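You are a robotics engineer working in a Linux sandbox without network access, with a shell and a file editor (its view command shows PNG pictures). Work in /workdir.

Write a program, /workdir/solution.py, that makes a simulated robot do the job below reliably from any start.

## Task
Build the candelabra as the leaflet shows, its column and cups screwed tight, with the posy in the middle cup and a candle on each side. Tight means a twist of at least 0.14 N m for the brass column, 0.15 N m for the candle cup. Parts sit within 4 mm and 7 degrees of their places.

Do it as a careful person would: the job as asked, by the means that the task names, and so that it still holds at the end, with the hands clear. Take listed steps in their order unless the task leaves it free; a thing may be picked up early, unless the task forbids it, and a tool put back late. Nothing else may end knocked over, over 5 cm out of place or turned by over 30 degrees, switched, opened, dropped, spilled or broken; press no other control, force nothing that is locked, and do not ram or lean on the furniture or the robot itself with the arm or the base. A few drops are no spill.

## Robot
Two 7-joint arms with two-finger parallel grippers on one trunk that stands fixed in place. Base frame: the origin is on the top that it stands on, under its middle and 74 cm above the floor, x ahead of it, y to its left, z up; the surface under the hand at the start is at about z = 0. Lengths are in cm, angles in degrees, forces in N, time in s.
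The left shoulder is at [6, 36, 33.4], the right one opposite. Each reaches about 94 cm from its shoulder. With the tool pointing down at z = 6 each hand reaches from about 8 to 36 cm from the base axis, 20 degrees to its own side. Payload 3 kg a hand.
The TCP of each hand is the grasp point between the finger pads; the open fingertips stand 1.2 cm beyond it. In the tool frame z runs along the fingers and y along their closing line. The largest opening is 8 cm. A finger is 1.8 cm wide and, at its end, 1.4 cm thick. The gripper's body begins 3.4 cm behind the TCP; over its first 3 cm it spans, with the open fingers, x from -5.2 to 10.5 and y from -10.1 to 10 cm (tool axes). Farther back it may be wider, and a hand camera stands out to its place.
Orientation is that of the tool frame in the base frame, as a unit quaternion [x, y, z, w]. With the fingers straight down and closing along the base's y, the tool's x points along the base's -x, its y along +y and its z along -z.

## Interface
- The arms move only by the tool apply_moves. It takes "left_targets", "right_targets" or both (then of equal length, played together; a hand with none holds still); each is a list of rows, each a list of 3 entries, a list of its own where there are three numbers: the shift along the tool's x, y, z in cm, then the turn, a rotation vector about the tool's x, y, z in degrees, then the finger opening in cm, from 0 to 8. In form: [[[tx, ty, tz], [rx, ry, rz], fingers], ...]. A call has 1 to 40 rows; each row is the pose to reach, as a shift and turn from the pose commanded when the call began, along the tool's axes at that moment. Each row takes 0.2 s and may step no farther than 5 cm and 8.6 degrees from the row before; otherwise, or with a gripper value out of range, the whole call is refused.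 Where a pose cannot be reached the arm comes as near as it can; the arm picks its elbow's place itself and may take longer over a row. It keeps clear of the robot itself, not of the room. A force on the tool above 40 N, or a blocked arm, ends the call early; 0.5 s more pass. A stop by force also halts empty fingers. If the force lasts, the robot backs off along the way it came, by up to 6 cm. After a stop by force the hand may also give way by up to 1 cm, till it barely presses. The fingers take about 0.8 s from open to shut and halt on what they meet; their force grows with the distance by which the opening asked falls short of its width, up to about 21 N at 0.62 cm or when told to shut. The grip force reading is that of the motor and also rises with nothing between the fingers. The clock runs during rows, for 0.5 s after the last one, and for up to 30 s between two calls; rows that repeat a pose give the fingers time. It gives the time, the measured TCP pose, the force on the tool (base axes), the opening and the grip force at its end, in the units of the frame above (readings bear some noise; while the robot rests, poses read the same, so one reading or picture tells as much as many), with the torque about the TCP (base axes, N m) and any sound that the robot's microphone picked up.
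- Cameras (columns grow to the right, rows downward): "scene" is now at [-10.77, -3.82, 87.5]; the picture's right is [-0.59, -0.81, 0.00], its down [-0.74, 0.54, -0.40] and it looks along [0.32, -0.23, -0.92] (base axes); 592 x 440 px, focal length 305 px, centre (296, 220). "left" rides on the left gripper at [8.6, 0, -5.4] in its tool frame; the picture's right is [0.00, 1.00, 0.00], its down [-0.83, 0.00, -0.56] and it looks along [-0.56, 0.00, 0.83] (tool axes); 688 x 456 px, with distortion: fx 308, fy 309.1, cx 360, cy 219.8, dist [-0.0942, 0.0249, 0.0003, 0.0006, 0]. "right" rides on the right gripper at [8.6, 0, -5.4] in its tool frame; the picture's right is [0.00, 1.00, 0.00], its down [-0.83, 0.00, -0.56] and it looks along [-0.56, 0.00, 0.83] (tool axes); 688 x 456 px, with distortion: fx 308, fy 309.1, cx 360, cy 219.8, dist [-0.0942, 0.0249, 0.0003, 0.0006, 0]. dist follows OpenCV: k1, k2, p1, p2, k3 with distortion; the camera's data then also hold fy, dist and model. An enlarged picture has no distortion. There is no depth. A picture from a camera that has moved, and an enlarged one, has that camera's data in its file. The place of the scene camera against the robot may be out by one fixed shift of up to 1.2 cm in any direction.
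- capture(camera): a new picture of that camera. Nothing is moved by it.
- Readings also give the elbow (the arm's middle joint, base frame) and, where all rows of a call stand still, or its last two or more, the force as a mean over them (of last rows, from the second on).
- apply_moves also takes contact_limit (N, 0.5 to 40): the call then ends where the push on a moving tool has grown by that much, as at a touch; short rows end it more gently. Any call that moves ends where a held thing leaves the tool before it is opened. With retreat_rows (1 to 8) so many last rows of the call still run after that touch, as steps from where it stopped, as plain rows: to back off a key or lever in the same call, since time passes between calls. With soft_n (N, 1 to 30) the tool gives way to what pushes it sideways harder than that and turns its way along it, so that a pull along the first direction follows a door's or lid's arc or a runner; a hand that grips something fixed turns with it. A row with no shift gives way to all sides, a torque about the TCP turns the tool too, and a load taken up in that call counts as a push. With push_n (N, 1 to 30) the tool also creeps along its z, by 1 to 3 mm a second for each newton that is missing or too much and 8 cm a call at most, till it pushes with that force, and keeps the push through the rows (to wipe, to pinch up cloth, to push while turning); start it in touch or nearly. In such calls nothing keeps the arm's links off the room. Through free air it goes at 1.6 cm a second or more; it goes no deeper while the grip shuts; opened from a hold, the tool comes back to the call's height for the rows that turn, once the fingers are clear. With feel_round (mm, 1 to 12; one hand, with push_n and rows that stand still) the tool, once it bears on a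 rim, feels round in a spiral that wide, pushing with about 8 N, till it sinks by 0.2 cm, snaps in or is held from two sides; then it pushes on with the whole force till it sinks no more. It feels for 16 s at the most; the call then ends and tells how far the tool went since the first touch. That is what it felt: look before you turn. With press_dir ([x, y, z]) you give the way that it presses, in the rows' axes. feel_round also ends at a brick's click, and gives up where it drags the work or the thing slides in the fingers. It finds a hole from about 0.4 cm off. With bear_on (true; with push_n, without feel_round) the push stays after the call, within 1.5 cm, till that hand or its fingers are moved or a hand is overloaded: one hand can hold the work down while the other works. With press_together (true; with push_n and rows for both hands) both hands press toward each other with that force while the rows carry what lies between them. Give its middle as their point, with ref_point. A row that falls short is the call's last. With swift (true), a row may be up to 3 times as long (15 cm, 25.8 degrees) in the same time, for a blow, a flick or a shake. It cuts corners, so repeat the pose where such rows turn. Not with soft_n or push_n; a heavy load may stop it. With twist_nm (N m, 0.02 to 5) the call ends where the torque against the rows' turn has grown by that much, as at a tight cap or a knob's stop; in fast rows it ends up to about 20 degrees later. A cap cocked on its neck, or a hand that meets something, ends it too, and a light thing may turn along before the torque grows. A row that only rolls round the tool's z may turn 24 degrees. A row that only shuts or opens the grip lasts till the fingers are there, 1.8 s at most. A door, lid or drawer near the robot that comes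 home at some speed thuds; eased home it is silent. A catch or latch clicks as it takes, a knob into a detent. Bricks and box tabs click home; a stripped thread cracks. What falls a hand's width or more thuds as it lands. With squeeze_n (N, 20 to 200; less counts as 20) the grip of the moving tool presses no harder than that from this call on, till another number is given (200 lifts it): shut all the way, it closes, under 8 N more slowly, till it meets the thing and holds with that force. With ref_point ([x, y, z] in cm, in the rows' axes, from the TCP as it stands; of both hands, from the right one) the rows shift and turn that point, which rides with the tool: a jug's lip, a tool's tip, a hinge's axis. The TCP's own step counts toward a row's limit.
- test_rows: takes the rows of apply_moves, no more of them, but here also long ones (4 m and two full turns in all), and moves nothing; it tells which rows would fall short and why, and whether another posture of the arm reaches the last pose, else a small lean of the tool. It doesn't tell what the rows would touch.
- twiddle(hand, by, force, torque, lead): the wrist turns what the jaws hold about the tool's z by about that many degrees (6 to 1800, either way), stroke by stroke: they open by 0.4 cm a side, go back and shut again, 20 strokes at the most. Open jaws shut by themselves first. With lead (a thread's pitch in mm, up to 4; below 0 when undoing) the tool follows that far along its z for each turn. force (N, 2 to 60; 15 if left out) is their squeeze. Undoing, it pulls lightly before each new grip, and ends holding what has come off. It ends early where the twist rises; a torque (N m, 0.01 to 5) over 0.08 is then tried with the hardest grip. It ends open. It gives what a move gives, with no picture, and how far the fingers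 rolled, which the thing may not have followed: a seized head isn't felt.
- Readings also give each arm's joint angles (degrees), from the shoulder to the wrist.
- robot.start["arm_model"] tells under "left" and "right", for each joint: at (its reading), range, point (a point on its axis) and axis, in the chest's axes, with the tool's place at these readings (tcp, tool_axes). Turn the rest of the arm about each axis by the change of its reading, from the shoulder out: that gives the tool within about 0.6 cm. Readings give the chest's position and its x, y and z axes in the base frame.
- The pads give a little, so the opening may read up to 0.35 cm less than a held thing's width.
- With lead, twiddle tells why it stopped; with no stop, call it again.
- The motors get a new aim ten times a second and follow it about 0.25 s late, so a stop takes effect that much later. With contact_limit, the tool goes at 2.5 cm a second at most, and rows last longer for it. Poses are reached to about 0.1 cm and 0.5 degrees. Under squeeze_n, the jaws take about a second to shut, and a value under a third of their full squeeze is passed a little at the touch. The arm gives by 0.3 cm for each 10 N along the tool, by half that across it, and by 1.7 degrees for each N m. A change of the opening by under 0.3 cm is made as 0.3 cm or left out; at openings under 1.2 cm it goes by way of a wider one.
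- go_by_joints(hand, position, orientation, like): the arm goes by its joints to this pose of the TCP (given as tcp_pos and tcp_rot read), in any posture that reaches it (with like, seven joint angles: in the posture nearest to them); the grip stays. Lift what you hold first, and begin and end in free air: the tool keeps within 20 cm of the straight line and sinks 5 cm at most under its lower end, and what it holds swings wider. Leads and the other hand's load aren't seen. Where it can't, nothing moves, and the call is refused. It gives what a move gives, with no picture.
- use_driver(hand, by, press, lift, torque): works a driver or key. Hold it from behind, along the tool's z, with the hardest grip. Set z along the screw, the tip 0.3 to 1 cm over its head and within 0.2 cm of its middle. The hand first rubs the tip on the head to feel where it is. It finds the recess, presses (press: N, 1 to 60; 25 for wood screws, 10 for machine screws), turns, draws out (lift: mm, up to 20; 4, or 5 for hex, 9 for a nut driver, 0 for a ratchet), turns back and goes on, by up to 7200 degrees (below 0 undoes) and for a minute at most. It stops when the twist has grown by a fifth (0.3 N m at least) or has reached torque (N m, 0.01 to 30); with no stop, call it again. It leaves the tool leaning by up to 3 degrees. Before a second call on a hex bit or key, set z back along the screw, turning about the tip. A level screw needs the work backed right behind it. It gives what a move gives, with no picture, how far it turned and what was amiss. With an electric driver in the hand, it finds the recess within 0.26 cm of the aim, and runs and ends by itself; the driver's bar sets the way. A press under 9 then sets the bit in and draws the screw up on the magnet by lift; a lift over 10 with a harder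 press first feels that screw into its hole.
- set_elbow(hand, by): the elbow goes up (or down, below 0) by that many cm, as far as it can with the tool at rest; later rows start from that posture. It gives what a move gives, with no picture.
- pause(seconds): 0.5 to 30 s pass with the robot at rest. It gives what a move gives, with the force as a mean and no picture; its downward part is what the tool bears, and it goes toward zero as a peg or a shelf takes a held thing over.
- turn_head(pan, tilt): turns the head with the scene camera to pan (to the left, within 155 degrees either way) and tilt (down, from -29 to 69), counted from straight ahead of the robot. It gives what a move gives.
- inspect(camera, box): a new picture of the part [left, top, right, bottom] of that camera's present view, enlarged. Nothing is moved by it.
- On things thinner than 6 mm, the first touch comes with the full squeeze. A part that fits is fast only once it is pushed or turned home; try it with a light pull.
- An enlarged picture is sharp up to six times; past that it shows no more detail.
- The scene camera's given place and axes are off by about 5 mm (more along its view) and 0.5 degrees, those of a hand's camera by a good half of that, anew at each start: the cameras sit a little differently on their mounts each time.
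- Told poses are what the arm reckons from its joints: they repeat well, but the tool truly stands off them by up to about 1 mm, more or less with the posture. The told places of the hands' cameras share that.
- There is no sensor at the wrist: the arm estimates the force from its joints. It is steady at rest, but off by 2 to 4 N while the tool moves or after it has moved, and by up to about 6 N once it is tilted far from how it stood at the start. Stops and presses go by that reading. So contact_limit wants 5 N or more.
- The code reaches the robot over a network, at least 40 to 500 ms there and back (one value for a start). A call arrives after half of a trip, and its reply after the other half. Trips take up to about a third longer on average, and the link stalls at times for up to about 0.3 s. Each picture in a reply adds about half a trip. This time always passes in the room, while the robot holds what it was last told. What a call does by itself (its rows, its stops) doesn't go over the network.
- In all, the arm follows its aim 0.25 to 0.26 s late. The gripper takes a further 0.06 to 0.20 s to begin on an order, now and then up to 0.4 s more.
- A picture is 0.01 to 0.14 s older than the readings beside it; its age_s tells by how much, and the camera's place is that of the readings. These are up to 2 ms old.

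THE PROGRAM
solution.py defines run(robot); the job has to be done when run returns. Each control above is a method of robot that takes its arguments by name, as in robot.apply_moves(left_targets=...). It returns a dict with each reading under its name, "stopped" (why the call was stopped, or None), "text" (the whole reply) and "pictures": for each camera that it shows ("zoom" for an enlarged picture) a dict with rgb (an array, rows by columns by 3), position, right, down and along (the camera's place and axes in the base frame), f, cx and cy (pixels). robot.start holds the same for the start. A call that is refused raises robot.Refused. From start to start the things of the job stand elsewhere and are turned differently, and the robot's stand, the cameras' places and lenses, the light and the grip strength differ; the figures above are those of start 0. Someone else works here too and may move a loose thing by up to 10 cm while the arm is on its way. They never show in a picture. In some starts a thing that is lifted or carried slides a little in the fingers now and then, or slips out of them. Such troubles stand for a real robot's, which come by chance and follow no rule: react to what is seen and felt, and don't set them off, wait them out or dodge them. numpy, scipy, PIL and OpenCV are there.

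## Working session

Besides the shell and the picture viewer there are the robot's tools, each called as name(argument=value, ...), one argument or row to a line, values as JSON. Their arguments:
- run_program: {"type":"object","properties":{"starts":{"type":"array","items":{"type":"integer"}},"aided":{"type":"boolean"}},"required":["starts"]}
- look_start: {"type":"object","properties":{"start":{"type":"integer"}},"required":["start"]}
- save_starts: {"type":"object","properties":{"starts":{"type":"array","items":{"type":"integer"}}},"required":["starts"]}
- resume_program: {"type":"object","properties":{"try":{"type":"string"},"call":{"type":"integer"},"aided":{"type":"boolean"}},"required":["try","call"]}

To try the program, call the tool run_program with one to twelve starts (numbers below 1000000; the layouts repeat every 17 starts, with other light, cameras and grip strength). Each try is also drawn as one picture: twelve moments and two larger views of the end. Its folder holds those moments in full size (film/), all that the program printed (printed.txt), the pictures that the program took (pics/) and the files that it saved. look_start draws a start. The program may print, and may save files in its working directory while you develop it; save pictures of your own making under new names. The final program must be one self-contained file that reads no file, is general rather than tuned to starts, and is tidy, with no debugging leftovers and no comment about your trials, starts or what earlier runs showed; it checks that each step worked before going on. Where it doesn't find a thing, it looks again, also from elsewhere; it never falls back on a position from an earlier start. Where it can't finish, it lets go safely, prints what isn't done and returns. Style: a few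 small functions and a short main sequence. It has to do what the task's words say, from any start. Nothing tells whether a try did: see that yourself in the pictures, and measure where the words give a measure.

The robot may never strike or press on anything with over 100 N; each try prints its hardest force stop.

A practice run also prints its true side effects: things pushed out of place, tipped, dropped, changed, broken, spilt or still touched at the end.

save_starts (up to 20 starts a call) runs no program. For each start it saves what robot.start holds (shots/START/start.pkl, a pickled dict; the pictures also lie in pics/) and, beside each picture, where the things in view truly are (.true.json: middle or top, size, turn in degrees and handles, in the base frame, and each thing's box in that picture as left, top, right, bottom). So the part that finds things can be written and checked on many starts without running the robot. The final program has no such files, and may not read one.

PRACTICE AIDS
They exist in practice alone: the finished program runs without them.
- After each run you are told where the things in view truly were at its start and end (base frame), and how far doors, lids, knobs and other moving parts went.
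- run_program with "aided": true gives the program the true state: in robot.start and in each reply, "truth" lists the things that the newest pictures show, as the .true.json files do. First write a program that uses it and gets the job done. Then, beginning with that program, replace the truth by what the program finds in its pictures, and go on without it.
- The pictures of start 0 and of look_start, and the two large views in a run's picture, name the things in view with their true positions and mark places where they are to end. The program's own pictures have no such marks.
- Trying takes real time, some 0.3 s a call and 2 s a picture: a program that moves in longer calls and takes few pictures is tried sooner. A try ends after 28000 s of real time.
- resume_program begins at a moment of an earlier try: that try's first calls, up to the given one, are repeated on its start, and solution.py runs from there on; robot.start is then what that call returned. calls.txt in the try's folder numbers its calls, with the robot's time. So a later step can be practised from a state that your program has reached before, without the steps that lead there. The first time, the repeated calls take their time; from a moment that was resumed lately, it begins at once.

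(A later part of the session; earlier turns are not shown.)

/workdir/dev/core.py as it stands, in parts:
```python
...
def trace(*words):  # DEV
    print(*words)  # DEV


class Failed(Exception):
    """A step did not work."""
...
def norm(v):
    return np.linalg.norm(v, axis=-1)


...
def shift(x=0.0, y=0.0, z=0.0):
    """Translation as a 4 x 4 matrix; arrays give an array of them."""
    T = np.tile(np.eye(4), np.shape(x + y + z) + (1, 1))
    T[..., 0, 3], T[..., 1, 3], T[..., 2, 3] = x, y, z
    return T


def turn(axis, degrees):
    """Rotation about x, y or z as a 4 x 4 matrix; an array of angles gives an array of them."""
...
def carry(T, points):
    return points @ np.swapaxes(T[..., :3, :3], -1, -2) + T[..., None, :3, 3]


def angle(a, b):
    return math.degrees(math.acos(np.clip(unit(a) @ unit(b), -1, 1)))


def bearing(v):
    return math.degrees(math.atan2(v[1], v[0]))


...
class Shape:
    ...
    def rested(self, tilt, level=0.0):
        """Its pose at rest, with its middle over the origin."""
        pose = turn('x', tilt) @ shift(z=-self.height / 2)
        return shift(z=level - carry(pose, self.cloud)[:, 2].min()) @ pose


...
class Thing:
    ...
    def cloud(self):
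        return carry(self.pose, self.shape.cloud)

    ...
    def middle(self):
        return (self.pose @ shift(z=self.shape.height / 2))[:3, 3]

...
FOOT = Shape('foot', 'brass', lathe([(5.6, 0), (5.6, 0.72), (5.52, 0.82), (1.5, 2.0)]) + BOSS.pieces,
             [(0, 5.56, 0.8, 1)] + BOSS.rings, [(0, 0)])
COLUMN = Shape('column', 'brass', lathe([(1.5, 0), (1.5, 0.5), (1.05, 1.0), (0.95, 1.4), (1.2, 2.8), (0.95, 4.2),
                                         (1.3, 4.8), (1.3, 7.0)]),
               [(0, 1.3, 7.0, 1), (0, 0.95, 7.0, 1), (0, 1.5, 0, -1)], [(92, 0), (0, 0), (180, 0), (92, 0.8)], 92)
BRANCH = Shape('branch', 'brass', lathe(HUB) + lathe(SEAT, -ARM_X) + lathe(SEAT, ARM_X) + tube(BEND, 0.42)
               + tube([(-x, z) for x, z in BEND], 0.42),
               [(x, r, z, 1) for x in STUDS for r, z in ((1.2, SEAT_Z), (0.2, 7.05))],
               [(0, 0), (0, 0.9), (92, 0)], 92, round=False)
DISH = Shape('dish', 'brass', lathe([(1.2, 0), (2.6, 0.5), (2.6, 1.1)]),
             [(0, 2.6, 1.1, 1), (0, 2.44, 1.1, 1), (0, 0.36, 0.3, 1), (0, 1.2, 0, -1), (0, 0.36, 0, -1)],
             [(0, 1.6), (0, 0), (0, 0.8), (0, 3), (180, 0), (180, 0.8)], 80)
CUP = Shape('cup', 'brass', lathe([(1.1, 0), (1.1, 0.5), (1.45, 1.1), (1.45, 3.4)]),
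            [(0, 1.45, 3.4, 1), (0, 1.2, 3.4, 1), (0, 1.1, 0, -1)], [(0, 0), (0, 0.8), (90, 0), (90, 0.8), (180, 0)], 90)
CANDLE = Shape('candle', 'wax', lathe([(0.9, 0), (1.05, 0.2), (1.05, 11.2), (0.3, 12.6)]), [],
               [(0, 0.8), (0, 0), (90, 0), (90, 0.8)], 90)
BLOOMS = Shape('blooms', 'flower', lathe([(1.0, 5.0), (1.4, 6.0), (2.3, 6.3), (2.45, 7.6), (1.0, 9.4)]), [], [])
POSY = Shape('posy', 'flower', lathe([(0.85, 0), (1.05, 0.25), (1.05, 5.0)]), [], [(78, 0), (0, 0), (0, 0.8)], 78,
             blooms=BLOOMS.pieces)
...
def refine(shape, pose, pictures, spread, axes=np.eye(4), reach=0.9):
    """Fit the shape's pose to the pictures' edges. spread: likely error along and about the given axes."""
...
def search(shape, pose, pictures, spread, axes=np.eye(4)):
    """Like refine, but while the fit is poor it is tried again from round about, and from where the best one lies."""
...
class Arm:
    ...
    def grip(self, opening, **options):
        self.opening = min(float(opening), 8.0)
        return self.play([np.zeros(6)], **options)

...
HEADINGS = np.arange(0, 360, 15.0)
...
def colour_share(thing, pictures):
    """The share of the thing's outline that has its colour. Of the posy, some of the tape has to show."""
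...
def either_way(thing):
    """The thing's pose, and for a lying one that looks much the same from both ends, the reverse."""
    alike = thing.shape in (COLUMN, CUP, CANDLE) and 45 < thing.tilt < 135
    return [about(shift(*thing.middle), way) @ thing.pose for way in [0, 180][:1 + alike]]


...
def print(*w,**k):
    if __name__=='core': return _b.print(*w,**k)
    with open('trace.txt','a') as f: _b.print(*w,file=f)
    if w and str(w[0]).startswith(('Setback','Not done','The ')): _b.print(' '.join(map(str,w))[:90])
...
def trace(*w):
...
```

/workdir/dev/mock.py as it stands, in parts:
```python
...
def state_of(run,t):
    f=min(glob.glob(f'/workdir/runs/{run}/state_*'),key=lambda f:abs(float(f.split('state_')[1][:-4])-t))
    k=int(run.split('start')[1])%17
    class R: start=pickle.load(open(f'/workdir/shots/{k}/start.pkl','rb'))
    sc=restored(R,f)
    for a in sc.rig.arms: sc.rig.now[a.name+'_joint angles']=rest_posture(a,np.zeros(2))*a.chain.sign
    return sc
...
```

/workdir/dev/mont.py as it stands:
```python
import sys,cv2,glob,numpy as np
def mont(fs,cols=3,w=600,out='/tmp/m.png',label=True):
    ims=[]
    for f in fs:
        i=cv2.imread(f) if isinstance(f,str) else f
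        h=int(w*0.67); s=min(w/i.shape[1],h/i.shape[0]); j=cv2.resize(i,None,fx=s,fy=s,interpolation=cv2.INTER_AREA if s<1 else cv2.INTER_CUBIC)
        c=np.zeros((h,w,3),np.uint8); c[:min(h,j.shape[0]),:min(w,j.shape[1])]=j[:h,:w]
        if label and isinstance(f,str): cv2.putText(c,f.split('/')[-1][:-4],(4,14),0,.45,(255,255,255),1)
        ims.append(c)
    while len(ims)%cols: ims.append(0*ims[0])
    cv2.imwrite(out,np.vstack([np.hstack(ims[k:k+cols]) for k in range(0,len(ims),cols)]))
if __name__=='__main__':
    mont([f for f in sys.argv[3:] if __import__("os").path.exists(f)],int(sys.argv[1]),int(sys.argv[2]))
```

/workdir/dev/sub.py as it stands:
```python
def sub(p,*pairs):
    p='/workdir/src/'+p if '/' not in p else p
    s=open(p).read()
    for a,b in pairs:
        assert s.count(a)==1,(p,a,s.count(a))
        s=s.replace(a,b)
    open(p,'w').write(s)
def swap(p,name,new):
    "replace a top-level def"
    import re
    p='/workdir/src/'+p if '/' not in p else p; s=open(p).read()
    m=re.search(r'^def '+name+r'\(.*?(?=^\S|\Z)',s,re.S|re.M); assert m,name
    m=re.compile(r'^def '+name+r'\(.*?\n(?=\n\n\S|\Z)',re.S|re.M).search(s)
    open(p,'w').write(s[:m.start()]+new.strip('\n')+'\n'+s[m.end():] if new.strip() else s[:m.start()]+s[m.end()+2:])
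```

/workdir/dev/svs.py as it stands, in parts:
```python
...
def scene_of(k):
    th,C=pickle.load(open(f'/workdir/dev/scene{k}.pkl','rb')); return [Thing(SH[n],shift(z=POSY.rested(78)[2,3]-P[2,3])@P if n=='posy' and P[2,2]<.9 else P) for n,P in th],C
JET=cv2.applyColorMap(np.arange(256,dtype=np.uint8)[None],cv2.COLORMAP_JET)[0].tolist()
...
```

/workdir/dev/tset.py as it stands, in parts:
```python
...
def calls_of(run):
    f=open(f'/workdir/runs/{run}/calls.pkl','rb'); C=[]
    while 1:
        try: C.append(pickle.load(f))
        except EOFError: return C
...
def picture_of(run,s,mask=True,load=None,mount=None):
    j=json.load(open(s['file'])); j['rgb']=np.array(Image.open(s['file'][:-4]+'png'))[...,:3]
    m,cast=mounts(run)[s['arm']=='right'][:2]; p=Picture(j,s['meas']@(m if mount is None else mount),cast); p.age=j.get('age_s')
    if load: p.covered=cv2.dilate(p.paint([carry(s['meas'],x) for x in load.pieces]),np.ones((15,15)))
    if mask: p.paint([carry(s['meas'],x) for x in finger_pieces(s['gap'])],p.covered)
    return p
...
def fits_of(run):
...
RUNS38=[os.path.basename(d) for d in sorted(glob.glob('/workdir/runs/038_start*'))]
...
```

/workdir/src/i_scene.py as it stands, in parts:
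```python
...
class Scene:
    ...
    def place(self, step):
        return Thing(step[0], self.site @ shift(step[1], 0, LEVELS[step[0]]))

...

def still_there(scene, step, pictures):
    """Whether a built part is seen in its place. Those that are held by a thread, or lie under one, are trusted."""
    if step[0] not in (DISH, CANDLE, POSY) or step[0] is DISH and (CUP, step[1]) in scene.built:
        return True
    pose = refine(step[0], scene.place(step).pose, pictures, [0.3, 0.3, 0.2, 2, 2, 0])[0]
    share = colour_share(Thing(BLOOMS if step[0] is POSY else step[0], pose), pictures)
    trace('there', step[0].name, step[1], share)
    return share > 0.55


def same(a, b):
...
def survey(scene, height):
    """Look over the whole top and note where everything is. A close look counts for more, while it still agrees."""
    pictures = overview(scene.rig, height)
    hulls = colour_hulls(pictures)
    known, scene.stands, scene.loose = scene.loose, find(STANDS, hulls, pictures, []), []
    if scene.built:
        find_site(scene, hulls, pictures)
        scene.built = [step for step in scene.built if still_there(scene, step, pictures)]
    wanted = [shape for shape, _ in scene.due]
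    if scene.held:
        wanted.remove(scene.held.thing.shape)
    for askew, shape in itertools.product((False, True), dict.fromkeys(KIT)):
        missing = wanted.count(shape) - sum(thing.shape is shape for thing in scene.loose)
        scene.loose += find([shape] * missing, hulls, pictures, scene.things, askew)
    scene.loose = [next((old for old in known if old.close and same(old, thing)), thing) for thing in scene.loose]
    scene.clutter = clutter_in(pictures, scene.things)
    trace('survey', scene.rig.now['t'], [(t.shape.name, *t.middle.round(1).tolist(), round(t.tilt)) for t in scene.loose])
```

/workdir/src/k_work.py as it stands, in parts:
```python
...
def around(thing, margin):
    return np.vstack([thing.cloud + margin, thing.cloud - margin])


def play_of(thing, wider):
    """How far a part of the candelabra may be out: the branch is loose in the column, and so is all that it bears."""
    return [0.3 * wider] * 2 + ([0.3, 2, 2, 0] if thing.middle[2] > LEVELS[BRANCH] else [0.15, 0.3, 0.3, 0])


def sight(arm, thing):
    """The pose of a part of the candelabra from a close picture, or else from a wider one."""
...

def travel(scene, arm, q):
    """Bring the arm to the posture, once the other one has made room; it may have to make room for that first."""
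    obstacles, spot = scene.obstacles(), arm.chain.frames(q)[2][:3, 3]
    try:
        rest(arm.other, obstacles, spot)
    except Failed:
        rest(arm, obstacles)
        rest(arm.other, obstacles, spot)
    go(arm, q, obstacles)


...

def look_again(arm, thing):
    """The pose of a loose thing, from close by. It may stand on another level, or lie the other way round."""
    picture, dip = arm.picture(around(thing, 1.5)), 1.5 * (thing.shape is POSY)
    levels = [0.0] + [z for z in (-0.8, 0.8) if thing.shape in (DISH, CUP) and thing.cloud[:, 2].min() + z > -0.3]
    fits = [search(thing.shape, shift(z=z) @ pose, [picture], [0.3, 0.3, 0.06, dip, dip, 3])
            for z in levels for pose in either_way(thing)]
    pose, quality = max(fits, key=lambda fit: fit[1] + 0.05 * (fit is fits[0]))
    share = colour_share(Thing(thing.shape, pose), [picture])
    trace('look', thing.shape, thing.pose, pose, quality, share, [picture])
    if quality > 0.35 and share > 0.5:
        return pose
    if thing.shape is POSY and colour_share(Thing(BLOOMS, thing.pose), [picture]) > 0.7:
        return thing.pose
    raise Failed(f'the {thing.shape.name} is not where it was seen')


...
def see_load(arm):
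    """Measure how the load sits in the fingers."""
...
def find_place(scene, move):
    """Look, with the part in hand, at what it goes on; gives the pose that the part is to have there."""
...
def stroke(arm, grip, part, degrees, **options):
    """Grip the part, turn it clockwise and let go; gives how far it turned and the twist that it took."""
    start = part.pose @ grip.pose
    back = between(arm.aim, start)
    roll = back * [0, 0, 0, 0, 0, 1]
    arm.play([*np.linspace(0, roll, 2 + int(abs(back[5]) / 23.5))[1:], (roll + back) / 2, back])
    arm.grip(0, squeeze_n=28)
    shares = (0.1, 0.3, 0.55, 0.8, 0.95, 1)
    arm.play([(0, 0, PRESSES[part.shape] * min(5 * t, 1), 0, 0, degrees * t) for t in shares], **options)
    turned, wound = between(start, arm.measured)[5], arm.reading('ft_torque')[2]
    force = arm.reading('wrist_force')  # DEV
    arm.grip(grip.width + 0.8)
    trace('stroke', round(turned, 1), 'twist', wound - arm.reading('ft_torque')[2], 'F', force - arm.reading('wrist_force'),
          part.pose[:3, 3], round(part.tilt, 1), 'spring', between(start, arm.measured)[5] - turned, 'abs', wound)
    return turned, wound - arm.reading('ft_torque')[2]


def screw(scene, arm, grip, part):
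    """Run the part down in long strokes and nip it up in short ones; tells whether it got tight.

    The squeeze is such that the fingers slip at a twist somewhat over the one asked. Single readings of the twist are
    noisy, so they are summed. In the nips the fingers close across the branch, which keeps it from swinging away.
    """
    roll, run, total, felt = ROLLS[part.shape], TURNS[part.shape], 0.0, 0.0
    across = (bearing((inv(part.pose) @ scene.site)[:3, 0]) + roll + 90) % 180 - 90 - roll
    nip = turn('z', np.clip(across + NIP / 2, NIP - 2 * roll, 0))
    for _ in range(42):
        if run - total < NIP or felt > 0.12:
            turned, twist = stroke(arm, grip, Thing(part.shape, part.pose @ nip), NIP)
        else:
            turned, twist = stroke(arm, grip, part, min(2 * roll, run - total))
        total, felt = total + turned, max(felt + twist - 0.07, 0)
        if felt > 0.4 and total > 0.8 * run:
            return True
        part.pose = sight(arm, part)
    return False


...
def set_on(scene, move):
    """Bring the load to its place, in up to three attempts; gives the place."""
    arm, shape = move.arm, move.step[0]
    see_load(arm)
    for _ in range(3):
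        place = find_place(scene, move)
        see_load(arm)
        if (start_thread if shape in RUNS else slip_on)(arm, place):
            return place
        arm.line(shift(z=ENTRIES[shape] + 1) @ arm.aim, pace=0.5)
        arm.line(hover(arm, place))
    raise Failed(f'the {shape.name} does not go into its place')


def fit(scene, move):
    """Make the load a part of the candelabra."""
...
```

```bash
cd /workdir && cat > /tmp/p.py <<'EOF'
import sys; sys.path.insert(0,'/workdir/dev')
from sub import *
swap('k_work.py','look_again','''def other_fits(thing, picture):
    """Fits for a thing that does not rest as it seemed to from afar: it may lean, and a small one may lie any way."""
    shape = thing.shape
    pose, quality = search(shape, thing.pose, [picture], [0.3, 0.3, 0.3, 6, 6, 3])
    yield pose, quality - 0.1
    for rest in shape.rests if shape in (DISH, CUP) else ():
        for heading in HEADINGS if rest[0] % 180 else [0]:
            start = shift(*thing.middle[:2]) @ turn('z', heading) @ shape.rested(*rest)
            yield refine(shape, start, [picture], [0.3, 0.3, 0.06, 0, 0, 6])


def look_again(arm, thing):
    """The pose of a loose thing, from close by. It may stand on another level, or lie the other way round."""
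    picture, dip = arm.picture(around(thing, 1.5)), 1.5 * (thing.shape is POSY)
    levels = [0.0] + [z for z in (-0.8, 0.8) if thing.shape in (DISH, CUP) and thing.cloud[:, 2].min() + z > -0.3]
    fits = [search(thing.shape, shift(z=z) @ pose, [picture], [0.3, 0.3, 0.06, dip, dip, 3])
            for z in levels for pose in either_way(thing)]
    if thing.shape.colour == 'brass' and max(quality for _, quality in fits) < 0.7:
        fits += [fit for fit in other_fits(thing, picture) if fit[1] > 0.7]
    pose, quality = max(fits, key=lambda fit: fit[1] + 0.05 * (fit is fits[0]))
    share = colour_share(Thing(thing.shape, pose), [picture])
    trace('look', thing.shape, thing.pose, pose, quality, share, [picture])
    if quality > 0.35 and share > 0.5:
        return pose
    if thing.shape is POSY and colour_share(Thing(BLOOMS, thing.pose), [picture]) > 0.7:
        return thing.pose
    raise Failed(f'the {thing.shape.name} is not where it was seen')
''')
swap('i_scene.py','still_there','''def still_there(scene, step, pictures):
    """Whether a built part is seen in its place. Those that were screwed tight, or lie under such a one, are trusted."""
    tight = [other for other in scene.built if other not in scene.slack]
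    if step[0] in (FOOT, BRANCH) or step[0] in (COLUMN, DISH, CUP) and (CUP if step[0] is DISH else step[0], step[1]) in tight:
        return True
    pose, quality = refine(step[0], scene.place(step).pose, pictures, [0.3, 0.3, 0.2, 2, 2, 0])
    share = colour_share(Thing(BLOOMS if step[0] is POSY else step[0], pose), pictures)
    trace('there', step[0].name, step[1], quality, share)
    return share > 0.55 and (quality > 0.52 or step[0] in (CANDLE, POSY))
''')
sub('i_scene.py',("""        scene.built = [step for step in scene.built if still_there(scene, step, pictures)]
""","""        scene.built = [step for step in scene.built if still_there(scene, step, pictures)]
        scene.slack = tuple(step for step in scene.slack if step in scene.built)
"""))
EOF
python3 /tmp/p.py; ./build; cat > /tmp/e4.py <<'EOF'
import glob,re,numpy as np,collections
G=collections.defaultdict(list)
for f in glob.glob('/workdir/runs/03[578]_start*/trace.txt'):
    for l in open(f):
        m=re.match(r'\[ *(\d+)\] +(look|support|sight) (\w+) .* q (\S+) x (\S+)',l)
        if m: G[m.group(2),m.group(3)].append(float(m.group(4)))
for k,v in sorted(G.items()): print(k,len(v),np.sort(v)[:10],np.median(v))
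EOF
./py /tmp/e4.py; for r in 42 44 48 39 35; do echo == $r; grep -B3 "Setback\|Not done" runs/038_start$r/trace.txt | grep -v survey | cut -c1-170; done
```

```text
('look', 'branch') 25 [0.74 0.77 0.78 0.79 0.81 0.81 0.81 0.81 0.81 0.84] 0.88
('look', 'candle') 32 [0.43 0.44 0.5  0.52 0.57 0.57 0.57 0.59 0.6  0.62] 0.63
('look', 'column') 92 [0.   0.02 0.42 0.73 0.78 0.8  0.8  0.8  0.81 0.81] 0.92
('look', 'cup') 84 [0.   0.21 0.3  0.35 0.76 0.8  0.8  0.82 0.83 0.83] 0.92
('look', 'dish') 62 [0.67 0.7  0.74 0.74 0.75 0.76 0.77 0.77 0.78 0.79] 0.915
('look', 'foot') 16 [0.05 0.09 0.83 0.85 0.87 0.87 0.89 0.89 0.91 0.93] 0.9
('look', 'posy') 31 [0.   0.6  0.62 0.62 0.67 0.69 0.83 0.9  0.9  0.91] 0.98
('sight', 'branch') 21 [0.63 0.64 0.7  0.77 0.85 0.86 0.89 0.91 0.91 0.91] 0.91
('sight', 'candle') 30 [0.19 0.62 0.63 0.64 0.65 0.66 0.67 0.69 0.7  0.71] 0.735
('sight', 'column') 22 [0.63 0.83 0.84 0.87 0.91 0.91 0.91 0.93 0.94 0.95] 0.95
('sight', 'cup') 84 [0.19 0.23 0.27 0.29 0.35 0.38 0.39 0.41 0.42 0.43] 0.945
('sight', 'dish') 117 [0.64 0.64 0.66 0.66 0.66 0.66 0.66 0.69 0.69 0.74] 0.92
('sight', 'foot') 35 [0.87 0.87 0.87 0.91 0.91 0.91 0.91 0.92 0.92 0.92] 0.93
('sight', 'posy') 16 [0.51 0.53 0.54 0.57 0.59 0.6  0.6  0.61 0.63 0.64] 0.62
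('support', 'column') 31 [0.25 0.26 0.39 0.68 0.77 0.8  0.8  0.81 0.82 0.85] 0.88
('support', 'cup') 65 [0.14 0.19 0.2  0.21 0.22 0.35 0.38 0.38 0.42 0.44] 0.88
('support', 'dish') 75 [0.3  0.56 0.57 0.57 0.57 0.57 0.57 0.57 0.58 0.59] 0.75
('support', 'foot') 22 [0.63 0.69 0.71 0.71 0.72 0.73 0.76 0.78 0.79 0.82] 0.84
('support', 'seat') 96 [0.45 0.46 0.48 0.49 0.49 0.49 0.52 0.53 0.53 0.53] 0.69
== 42
[   68]   site [16.5 -4. ] 30 stays 4.9 8 12
[   68] MOVE column [27.6 10.4  1.4] right lean -90 z5.9 -> ('station', array([23.3,  9.2,  1.8])) cost -1.8 cpu 194
[  106]   look column [27.58 10.42  1.43] moved [0. 0. 0.] 0.0deg q 0.00 x 0.00 err [-2.12 -9.98  0.03]
Setback: the column is not where it was seen
== 44
[  158] MOVE column [ 41.5 -30.    1.4] right lean 75 z5.9 -> ('station', array([ 25.2, -27. ,   6.3])) cost 13.4 cpu 147
[  185]   look column [ 41.83 -30.19   1.41] moved [ 0.33 -0.19 -0.01] 0.4deg q 0.97 x 0.75 err [0.03 0.01 0.01]
[  192]   gap 2.53 2.6
Setback: the column slipped from the fingers
--
[ 1519]   eased [ 0.07  0.1   3.44 -0.06 -0.26 -0.1 ] [ 0.5  2.3 -0.6] row 8 (left hand): touch
[ 1520]   eased [ 0.04  0.07  3.45 -0.39 -0.02 -0.19] [1.  1.2 0.3] row 2 (left hand): touch
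[ 1520]   gap 3.84 2.1
Setback: the posy could not be gripped
== 48
[  878]   look cup [31.57 21.74  1.47] moved [ 0.35 -0.63  0.02] 173.6deg q 0.35 x 0.66 err [ 0.07 -0.66 -0.03]
[  878] MOVE cup [31.6 21.7  1.5] left lean 70 z2.3 -> ('station', array([ 30.7, -31.6,   2.7])) cost 24.1 cpu 230
[  894]   look cup [31.32 23.25  2.16] moved [-0.25  1.52  0.69] 171.5deg q 0.30 x 0.79 err [-0.18  0.85  0.66]
Setback: the cup is not where it was seen
--
[ 1222]   load cup [27.63  5.88 19.35] moved [-0.03 -0.    0.  ] 1.1deg q 0.93 x 2.88 err [-0.17  0.08  0.05]
[ 1227]   lowered 0.63 [0.5 1.9 2.1] row 6 (left hand): touch
[ 1228]   lowered 0.63 [1.3 0.9 1.3] row 3 (left hand): touch
Setback: the cup does not go into its place
== 39
[  526]   load dish [ 40.12 -22.47  18.17] moved [ 0.04  0.   -0.03] 0.3deg q 0.81 x 4.99 err [ 0.42 -0.07 -0.13]
[  533]   lowered 0.81 [-0.3 -0.4  1.3] row 12 (left hand): touch
[  535]   lowered 0.81 [-0.1 -0.1  2.1] row 5 (left hand): touch
Setback: the dish does not go into its place
== 35
```

```bash
cd /workdir && dev/lg 038_start48 190 800 1300 | grep -v "stroke\|yaw" | cut -c1-170; dev/lg 038_start44 190 1440 1640 | cut -c1-170; python3 dev/mont.py 2 688 runs/038_start48/f0878_look_cup.jpg runs/038_start48/f0894_look_cup.jpg $(ls runs/038_start44/f151*_look_posy.jpg runs/038_start44/f150*_look_posy.jpg 2>/dev/null | head -1) runs/038_start48/f1222_load_cup.jpg
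```

```text
[ 853] MOVE cup [31.2 22.4 1.5] left lean 70 z2.3 -> ('station', array([ 30.7, -31.6, 2.7])) cost 23.4 cpu 220
[ 878] look cup [31.57 21.74 1.47] moved [ 0.35 -0.63 0.02] 173.6deg q 0.35 x 0.66 err [ 0.07 -0.66 -0.03]
[ 878] MOVE cup [31.6 21.7 1.5] left lean 70 z2.3 -> ('station', array([ 30.7, -31.6, 2.7])) cost 24.1 cpu 230
[ 894] look cup [31.32 23.25 2.16] moved [-0.25 1.52 0.69] 171.5deg q 0.30 x 0.79 err [-0.18 0.85 0.66]
Setback: the cup is not where it was seen
[ 952] there dish 0.0 0.95
[ 952] survey 952.5 [('cup', 31.4, 22.4, 1.5, 90), ('candle', 36.9, -16.8, 7.1, 0), ('candle', 30.1, -16.3, 7.1, 0), ('posy', 21.9, -4.6, 1.9, 78)]
[ 952] MOVE cup [31.4 22.4 1.5] right lean 70 z2.3 -> ('station', array([ 30.7, -31.5, 2.7])) cost 20.6 cpu 260
[ 984] astray left [-16. 1. 17. -1. -1. 0. 0.] None
[ 996] look cup [31.49 22.46 1.58] moved [0.12 0.03 0.13] 173.6deg q 0.88 x 0.82 err [-0.01 0.06 0.08]
[ 996] MOVE cup [31.5 22.5 1.6] right lean 110 z2.3 -> ('station', array([ 41.9, -31.1, 1.9])) cost 3.7 cpu 270
[ 1013] look cup [31.52 22.42 1.57] moved [ 0.03 -0.04 -0.01] 0.2deg q 0.76 x 0.83 err [0.02 0.02 0.07]
[ 1020] gap 2.85 2.9
[ 1034] load cup [ 41.49 -31.51 3.74] moved [-0.01 -0.01 -0.01] 0.2deg q 0.97 x 2.85 err [-0.01 -0.01 0.04]
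[ 1038] lowered 0.04 [-2.1 -1.9 0.8] row 8 (right hand): touch
[ 1041] MOVE cup [ 41.5 -31.5 1.5] right lean 70 z2.3 -> ('station', array([ 30.7, -31.5, 2.7])) cost 19.1 cpu 282
[ 1059] astray right [ 13. -1. -13. 0. 1. -0. -1.] None
[ 1062] look cup [ 41.42 -31.33 1.49] moved [-0.08 0.17 0.04] 0.4deg q 0.95 x 0.59 err [ 0.02 -0.03 -0.01]
[ 1068] gap 2.85 2.9
[ 1078] load cup [ 30.59 -31.5 3.9 ] moved [-0.06 -0. -0.07] 3.1deg q 0.82 x 2.85 err [-0.01 -0. -0. ]
[ 1082] lowered 0.22 [-3.6 -5.8 4.9] row 7 (right hand): touch
[ 1083] lowered 0.23 [-3.8 -6. 4.5] row 4 (right hand): touch
[ 1085] MOVE cup [ 30.6 -31.5 1.7] left lean 0 z2.5 -> 0.0 cost 10.8 cpu 287
[ 1109] look cup [ 31.05 -31.43 1.75] moved [0.4 0.07 0.05] 0.0deg q 0.88 x 0.71 err [-0.15 0.07 0.05]
[ 1116] gap 2.88 2.9
[ 1140] sight cup [35.9 2.46 15.4 ] moved [ 0.19 0.12 -0.15] 1.1deg q 0.88 x 0.87 err [-0.1 0.06 -0.1 ]
[ 1149] load cup [27.75 5.93 19.47] moved [0.09 0.05 0.12] 0.5deg q 0.96 x 2.88 err [-0.15 0.13 0.17]
[ 1156] support dish [28.06 5.96 13.85] moved [ 0.4 0.08 -0.3 ] 1.5deg q 0.68 x 0.00 err [ 0.16 -0.04 -0.25]
[ 1156] tip [-0.08 -0.04 0.02] 0.56
[ 1156] load cup [27.66 5.89 19.35] moved [ 0. 0. -0.] 0.1deg q 0.96 x 2.88 err [-0.14 -0.01 0.15]
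[ 1160] lowered 0.62 [ 3.9 0.6 -2.1] row 4 (left hand): touch
[ 1162] lowered 0.62 [ 2.9 1.1 -1.4] row 3 (left hand): touch
[ 1170] support dish [28. 5.94 13.9 ] moved [ 0.04 0.02 -0.25] 2.6deg q 0.57 x 0.00 err [ 0.1 -0.06 -0.2 ]
[ 1177] support dish [27.89 5.96 13.89] moved [-0.08 0.04 -0.26] 1.1deg q 0.77 x 0.00 err [-0.01 -0.04 -0.21]
[ 1185] support dish [28. 6.14 14.19] moved [0.11 0.18 0.3 ] 1.0deg q 0.57 x 0.00 err [0.1 0.14 0.09]
[ 1185] tip [-0.01 -0.05 0.02] 0.53
[ 1185] load cup [27.66 5.89 19.35] moved [0. 0. 0.] 0.0deg q 0.97 x 2.88 err [-0.14 0.09 0.15]
[ 1190] lowered 0.28 [2.6 0.7 1.2] row 9 (left hand): touch
[ 1192] lowered 0.28 [3. 1.4 1.8] row 4 (left hand): touch
[ 1195] sight dish [28. 6.14 14.21] moved [0.01 0.05 0.01] 0.6deg q 0.90 x 0.83 err [0.1 0.14 0.11]
[ 1195] on stud [-0.07 0.09 0.61] [ 0.01 -0.06 0.62]
[ 1206] support dish [27.75 6.1 14.08] moved [-0.24 0.01 -0.07] 0.1deg q 0.57 x 0.00 err [-0.15 0.1 -0.02]
[ 1214] support dish [27.99 5.99 13.88] moved [ 0. -0.1 -0.27] 2.7deg q 0.77 x 0.00 err [ 0.09 -0.01 -0.22]
[ 1222] support dish [27.91 5.99 13.87] moved [-0.08 0. -0.01] 3.1deg q 0.59 x 0.00 err [ 0.01 -0.01 -0.23]
[ 1222] tip [ 0.11 0.03 -0.01] 0.71
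[ 1222] load cup [27.63 5.88 19.35] moved [-0.03 -0. 0. ] 1.1deg q 0.93 x 2.88 err [-0.17 0.08 0.05]
[ 1227] lowered 0.63 [0.5 1.9 2.1] row 6 (left hand): touch
[ 1228] lowered 0.63 [1.3 0.9 1.3] row 3 (left hand): touch
Setback: the cup does not go into its place
[ 1293] there dish 0.0 0.94
[ 1293] survey 1292.9 [('candle', 30.1, -16.3, 7.1, 0), ('candle', 36.8, -16.7, 7.1, 0), ('posy', 22.2, -4.5, 1.9, 78)]
[ 1293] MOVE cup [ 31. -31.4 1.8] left lean 0 z2.5 -> 0.0 cost 17.0 cpu 319
[ 1442] stroke 89.7 twist -0.03 F [-0.4 0.4 0.2] [24.09 6.96 13.93] 0.3 spring 0.0 abs -0.1
[ 1442] yaw 165.0 [24.1, 7.0, 15.6] 0 err [ 0.04 -0.04 0.03]
[ 1449] stroke 89.6 twist -0.01 F [ 0.4 -0.3 -0.2] [24.13 6.96 13.93] 0.3 spring 0.0 abs -0.02
[ 1449] yaw 76.0 [24.1, 7.0, 15.6] 0 err [ 0.03 -0.01 -0.03]
[ 1457] stroke 89.7 twist 0.02 F [ 0.2 -0.4 0.4] [24.13 6.99 13.87] 0.1 spring 0.0 abs -0.01
[ 1457] yaw -15.0 [24.1, 7.0, 15.5] 0 err [ 0.04 -0.01 0.07]
[ 1465] stroke 90.0 twist -0.05 F [ 0.9 -0.1 0.3] [24.13 7. 13.87] 0.4 spring -0.11 abs -0.13
[ 1465] yaw -105.0 [24.1, 7.0, 15.5] 0 err [ 0. -0.02 0.02]
[ 1472] stroke 89.7 twist 0.06 F [0.5 0.7 0.1] [24.09 6.99 13.82] 0.5 spring -0.12 abs 0.0
[ 1472] yaw 165.0 [24.1, 7.0, 15.5] 0 err [-0.02 -0. 0.02]
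[ 1479] stroke 19.4 twist 0.28 F [-0.5 1. -0.2] [24.07 6.99 13.82] 0.3 spring 0.51 abs 0.28
[ 1479] yaw 147.0 [24.1, 7.1, 15.5] 0 err [-0.01 -0.07 -0. ]
[ 1486] stroke 19.2 twist 0.57 F [ 0. 2.3 -0.8] [24.09 7.02 13.8 ] 0.3 spring 0.41 abs 0.44
[ 1489] yaw 143.0 [24.1, 7.1, 15.5] 0 err [ 0.01 -0.04 0.03]
[ 1500] MOVE posy [8.9 4.7 1.9] left lean -56 z3.9 -> ('station', array([ 29. , -30. , 2.7])) cost 16.2 cpu 266
[ 1515] look posy [9.06 4.99 1.93] moved [ 0.13 0.28 -0. ] 0.3deg q 1.00 x 1.00 err [-0.14 0.09 0.03]
[ 1519] eased [ 0.07 0.1 3.44 -0.06 -0.26 -0.1 ] [ 0.5 2.3 -0.6] row 8 (left hand): touch
[ 1520] eased [ 0.04 0.07 3.45 -0.39 -0.02 -0.19] [1. 1.2 0.3] row 2 (left hand): touch
[ 1520] gap 3.84 2.1
Setback: the posy could not be gripped
[ 1595] survey 1594.8 [('candle', 37.7, -14.9, 7.1, 0), ('candle', 30.8, -15.2, 7.1, 0), ('posy', 9.1, 5.0, 1.9, 78)]
[ 1595] MOVE posy [9.1 5. 1.9] right lean -56 z3.4 -> ('station', array([ 33. , -30. , 2.6])) cost 15.5 cpu 282
[ 1618] look posy [9.16 5.05 1.93] moved [ 0.1 0.06 -0. ] 0.6deg q 0.96 x 1.00 err [ 0.06 -0.05 0.03]
[ 1625] gap 1.98 2.1
[ 1635] load posy [ 33.99 -30. 4.18] moved [-0.01 -0. -0.06] 0.4deg q 0.94 x 1.98 err [-0.01 -0. -0.02]
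[ 1640] lowered 0.08 [ 2.5 -1. 2. ] row 8 (right hand): touch
```

View /tmp/m.png

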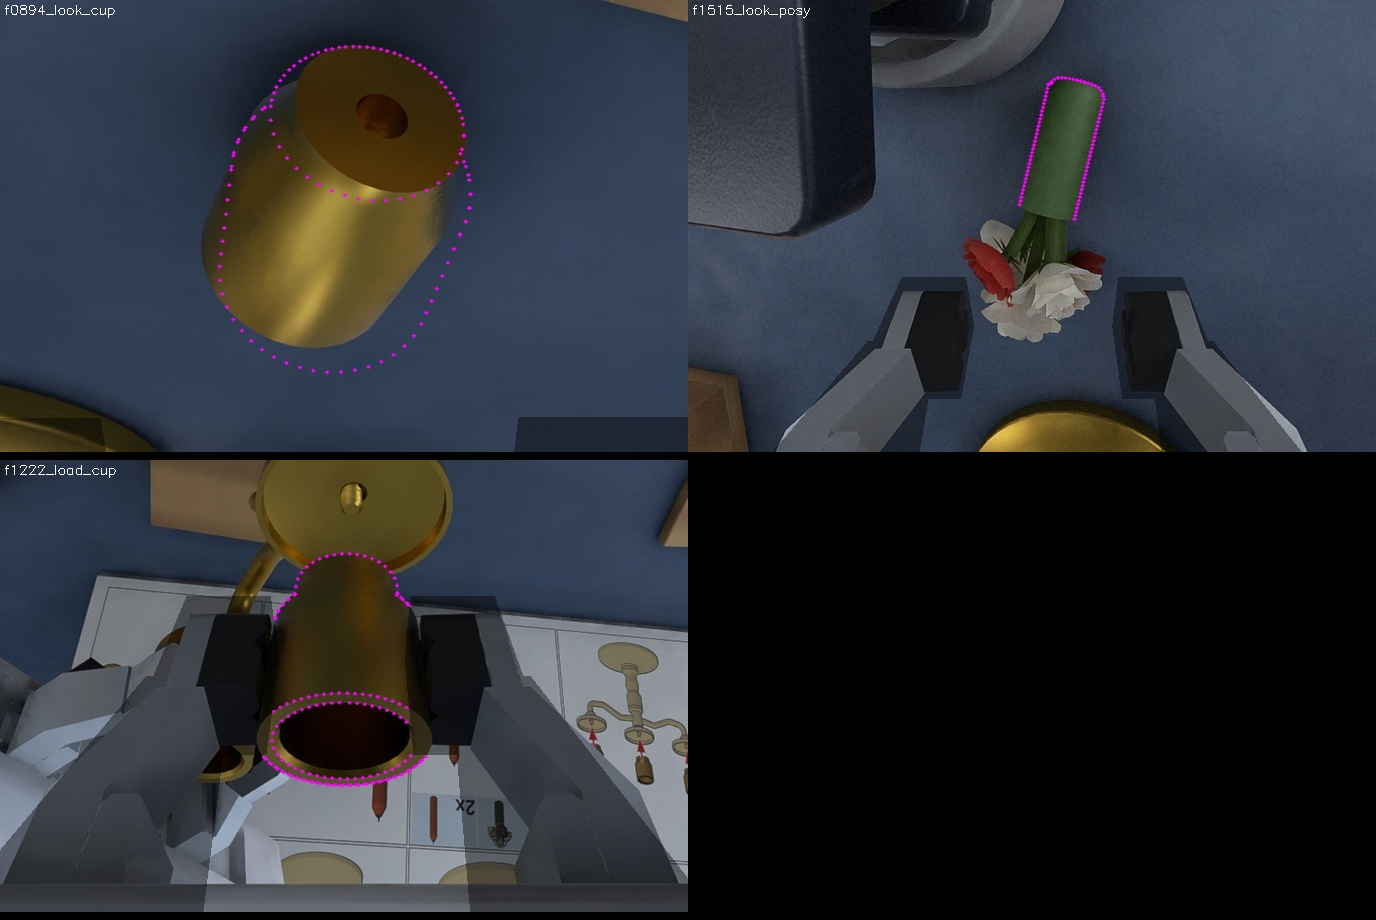

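```bash
cd /workdir && cat > /tmp/p.py <<'EOF'
import sys; sys.path.insert(0,'/workdir/dev')
from sub import *
sub('k_work.py',
("""def travel(scene, arm, q):""","""def track(arm, part):
    \"\"\"The pose of a part between the open fingers; a poor fit leaves it as it was.\"\"\"
    picture = arm.picture(around(part, 1.2))
    pose, quality = refine(part.shape, part.pose, [picture], play_of(part, 1))
    trace('sight', part.shape, part.pose, pose, quality, 0, [picture])
    return pose if quality > 0.45 else part.pose


def travel(scene, arm, q):"""),
("""    arm.grip(0, squeeze_n=28)
""","""    arm.grip(0, squeeze_n=28)
    if arm.gap < grip.width - 0.8:
        raise Failed(f'the {part.shape.name} has come off')
"""),
("""            return True
        part.pose = sight(arm, part)
""","""            return True
        part.pose = track(arm, part)
"""),
("""        part.pose = sight(arm, part)
        scene.slack""","""        part.pose = track(arm, part)
        scene.slack"""),
("""    \"\"\"Bring the load to its place, in up to three attempts; gives the place.\"\"\"
    arm, shape = move.arm, move.step[0]
    see_load(arm)
    for _ in range(3):
        place = find_place(scene, move)
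        see_load(arm)
""","""    \"\"\"Bring the load to its place; gives the place. After two misses it aims a little to each side.\"\"\"
    arm, shape = move.arm, move.step[0]
    see_load(arm)
    for aside in [(0, 0), (0, 0), (0.2, 0), (-0.2, 0), (0, 0.2), (0, -0.2)]:
        place = find_place(scene, move)
        place = shift(*carry(turn('z', bearing(arm.aim[:, 1]) - 90), np.r_[aside, 0][None])[0]) @ place
        see_load(arm)
"""))
sub('i_scene.py',("""    tight = [other for other in scene.built if other not in scene.slack]
    if step[0] in (FOOT, BRANCH) or step[0] in (COLUMN, DISH, CUP) and (CUP if step[0] is DISH else step[0], step[1]) in tight:
        return True
""","""    holder = (CUP, step[1]) if step[0] is DISH else step
    if step[0] not in (CANDLE, POSY) and holder in scene.built and holder not in scene.slack:
        return True
"""),
("Those that were screwed tight, or lie under such a one, are trusted.","Only what may come off easily is looked at."))
EOF
python3 /tmp/p.py; ./build; cat > /tmp/e4.py <<'EOF'
from tset import *
for run in RUNS38:
    C=calls_of(run)
    for i,(c,a,r) in enumerate(C):
        s=r.get('stopped') or ''
        if s and 'as much as was asked' not in s and 'sank' not in s: print(run[4:],r['t'],c,{k:v for k,v in a.items() if k not in('position','orientation','like')},s[:130])
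EOF
./py /tmp/e4.py
```

```text
start39 107.0 apply_moves {'squeeze_n': 200} stopped in row 1 (right hand): the force on the tool passed its limit at 40 N (the readings are from after the stop); the commande
start40 119.1 apply_moves {} stopped in row 1 (right hand): the force on the tool passed its limit at 40 N (the readings are from after the stop); the commande
start41 133.6 go_by_joints {'hand': 'left'} stopped (left hand): the held thing left the tool; the commanded pose is now the measured one
start44 196.3 go_by_joints {'hand': 'right'} stopped (right hand): the held thing left the tool; the commanded pose is now the measured one
start45 109.7 apply_moves {'squeeze_n': 200} stopped in row 1 (right hand): the force on the tool passed its limit at 40 N (the readings are from after the stop); the commande
start45 510.9 go_by_joints {'hand': 'right'} stopped (right hand): the held thing left the tool; the commanded pose is now the measured one
start46 633.8 go_by_joints {'hand': 'right'} stopped (right hand): the held thing left the tool; the commanded pose is now the measured one
start49 748.8 apply_moves {} stopped in row 3 (left hand): the held thing left the tool; the commanded pose is now the measured one
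```

```bash
cd /workdir && for r in 39 40 45; do dev/lg 038_start$r 190 60 160 | grep -v survey | cut -c1-170 | head -9; done; cat > /tmp/e4.py <<'EOF'
from tset import *
for run,t in (('038_start39',107),('038_start40',119),('038_start45',110)):
    for c,a,r in calls_of(run):
        if abs(r.get('t',0)-t)<4: print(run[4:],r['t'],c,{k:v for k,v in a.items() if k not in('position','orientation','like')},r.get('right_tcp_pos'),r.get('right_wrist_force'),r.get('right_finger_gap'),(r.get('stopped') or '')[20:70])
EOF
./py /tmp/e4.py
```

```text
[ 66] site [ 40. -18.] 120 5.21 8 2
[ 66] site [ 40. -22.5] 90 5.36 8 12
[ 66] MOVE foot [15.2 -6.1 1.7] right lean 10 z3.2 -> 0.0 cost 6.0 cpu 165
[ 101] look foot [15.47 -6.08 1.64] moved [ 0.27 -0.01 -0.1 ] 0.0deg q 0.93 x 0.98 err [ 0.07 -0.08 -0.06]
[ 107] gap 2.94 3.0
[ 116] load foot [ 40.05 -22.47 4.64] moved [ 0.05 0.03 -0.16] 0.8deg q 0.95 x 2.94 err [ 0.05 -0.07 -0.06]
[ 116] load foot [ 40.05 -22.47 4.64] moved [-0. -0. 0.] 0.0deg q 0.95 x 2.94 err [ 0.05 -0.07 -0.06]
[ 121] lowered 0.04 [-0.1 -1. -8.9] row 9 (right hand): touch
[ 124] sight foot [ 39.98 -22.51 1.65] moved [-0.02 -0.01 -0.05] 0.1deg q 0.94 x 0.98 err [-0.02 -0.01 -0.05]
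[ 64] site [ 37. -16.5] 120 4.82 7 12
[ 64] MOVE foot [12.1 7. 1.8] right lean 0 z3.2 -> 0.0 cost 5.4 cpu 101
[ 99] look foot [12.29 6.89 1.67] moved [ 0.2 -0.09 -0.11] 0.0deg q 0.87 x 0.97 err [-0.01 -0.11 -0.03]
[ 105] gap 2.95 3.0
[ 113] load foot [ 37.01 -16.5 4.74] moved [ 0.01 0. -0.06] 0.2deg q 0.88 x 2.95 err [ 0.01 -0.1 -0.06]
[ 113] load foot [ 37.01 -16.5 4.74] moved [ 0. -0. 0.] 0.0deg q 0.89 x 2.95 err [ 0.01 -0.1 -0.06]
[ 117] lowered 0.1 [ 0. 1. -9.4] row 8 (right hand): touch
[ 118] lowered 0.06 [-0.3 1.1 -9.7] row 3 (right hand): touch
[ 121] sight foot [ 36.95 -16.49 1.67] moved [-0.05 0.01 -0.03] 0.1deg q 0.96 x 0.97 err [-0.05 0.01 -0.03]
[ 67] rehearsal: no way to bring a dish to its place
[ 67] site [28. 4.5] 45 4.32 7 5
[ 67] rehearsal: no way to bring a dish to its place
[ 67] site [15. 1.7] 60 stays 4.55 7 5
[ 67] rehearsal: no way to bring a dish to its place
[ 67] site [15. 1.7] 135 stays 4.7 7 5
[ 67] MOVE foot [15. 1.7 1.7] right lean 0 z3.2 -> 0.0 cost 5.4 cpu 210
[ 104] look foot [15.31 1.67 1.68] moved [ 0.33 0. -0.05] 0.0deg q 0.89 x 0.97 err [ 0.01 -0.03 -0.02]
[ 110] gap 2.97 3.0
start39 105.8 apply_moves {'contact_limit': 9} [15.53, -6.08, 3.19] [0.7, 0.1, 1.4] 4.19 
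start39 107.0 apply_moves {'squeeze_n': 200} [15.45, -6.12, 3.44] [0.1, -3.9, 2.6] 2.94 ght hand): the force on the tool passed its limit 
start39 107.8 apply_moves {} [15.55, -6.07, 3.58] [1.3, -0.1, -8.3] 2.94 
start39 110.4 go_by_joints {'hand': 'right'} [15.95, -5.47, 7.79] [0.3, -0.3, -9.4] 2.94 
start40 117.1 apply_moves {'contact_limit': 6} [37.04, -16.42, 3.41] [0.0, 1.0, -9.4] 2.95 ght hand): the force on the tool changed by as muc
start40 118.3 apply_moves {'contact_limit': 6} [36.97, -16.47, 3.37] [-0.3, 1.1, -9.7] 2.95 ght hand): the force on the tool changed by as muc
start40 119.1 apply_moves {} [37.02, -16.42, 3.35] [-1.7, 1.4, -0.7] 4.1 ght hand): the force on the tool passed its limit 
start40 121.4 apply_moves {} [37.05, -16.55, 9.44] [-0.4, 1.4, 0.1] 4.18 
start45 108.6 apply_moves {'contact_limit': 9} [15.26, 1.68, 3.21] [-1.7, -0.1, -0.2] 4.2 
start45 109.7 apply_moves {'squeeze_n': 200} [15.3, 1.56, 3.36] [-0.5, 0.1, -8.4] 2.97 ght hand): the force on the tool passed its limit 
start45 110.4 apply_moves {} [15.36, 1.74, 3.61] [-0.8, -2.4, -9.1] 2.94 
start45 113.1 go_by_joints {'hand': 'right'} [27.99, 4.45, 13.37] [0.3, -0.8, -8.0] 2.94 
```

```bash
cd /workdir && cat dev/two; cat > /tmp/e4.py <<'EOF'
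from tset import *
import core
core.trace=lambda *w:None
for run,tt in (('038_start48',878),('038_start49',1210),('038_start42',106)):
    f=[f for f in fits_of(run) if f['tag']=='look' and f['t']==tt][0]
    sc=state_of(run,tt-25); th=min((t for t in sc.loose if t.shape is f['shape']),key=lambda t:norm(t.middle-f['mid']))
    p=picture_of(run,f['shots'][0])
    class A: picture=lambda s,x:p
    t0=time.time()
    try:
        pose=look_again(A(),th); print(run,Thing(th.shape,pose).middle-f['truth'],angle(pose[:3,2],th.pose[:3,2]),time.time()-t0)
    except Failed as e: print(run,e,time.time()-t0)
EOF
./py /tmp/e4.py; time dev/two "11" "7"
```

```text
#!/bin/bash
# dev/two "args1" "args2": two dry runs side by side
cd /workdir; export OMP_NUM_THREADS=1 OPENBLAS_NUM_THREADS=1
./py dev/dry.py $1 > /tmp/d1.txt 2>&1 & ./py dev/dry.py $2 > /tmp/d2.txt 2>&1; wait; cat /tmp/d1.txt /tmp/d2.txt | cut -c1-420
038_start48 [ 0.03 -0.04 -0.08] 25.339967178867187 2.8794705867767334
038_start49 [ 0.    0.1  -0.08] 158.33123965328454 3.135601758956909
038_start42 the column is not where it was seen 1.5720491409301758
11 site [28.  4.] 45 (387s): fooR0 colR-90* colR-52* colR0 braR0 disR-15 disL35 FAILED: no way to bring a dish to its place | t 236 swings 49 cpu 513
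7 site [24.  0.] 135 (94s): colL-91*! colL75* colL0 braR0 disL15 disL25 disR0 cupR0 cupR0 cupR-30* cupL0 posR57*! posR-62 canL-42 canL-42 | t 726 swings 178 cpu 202
      dish route m0.1 None 1s; dish route m1.5 3 3s; posy route m1.5 6 4s
real	8m35.042s
user	11m54.834s
sys	0m0.726s
```

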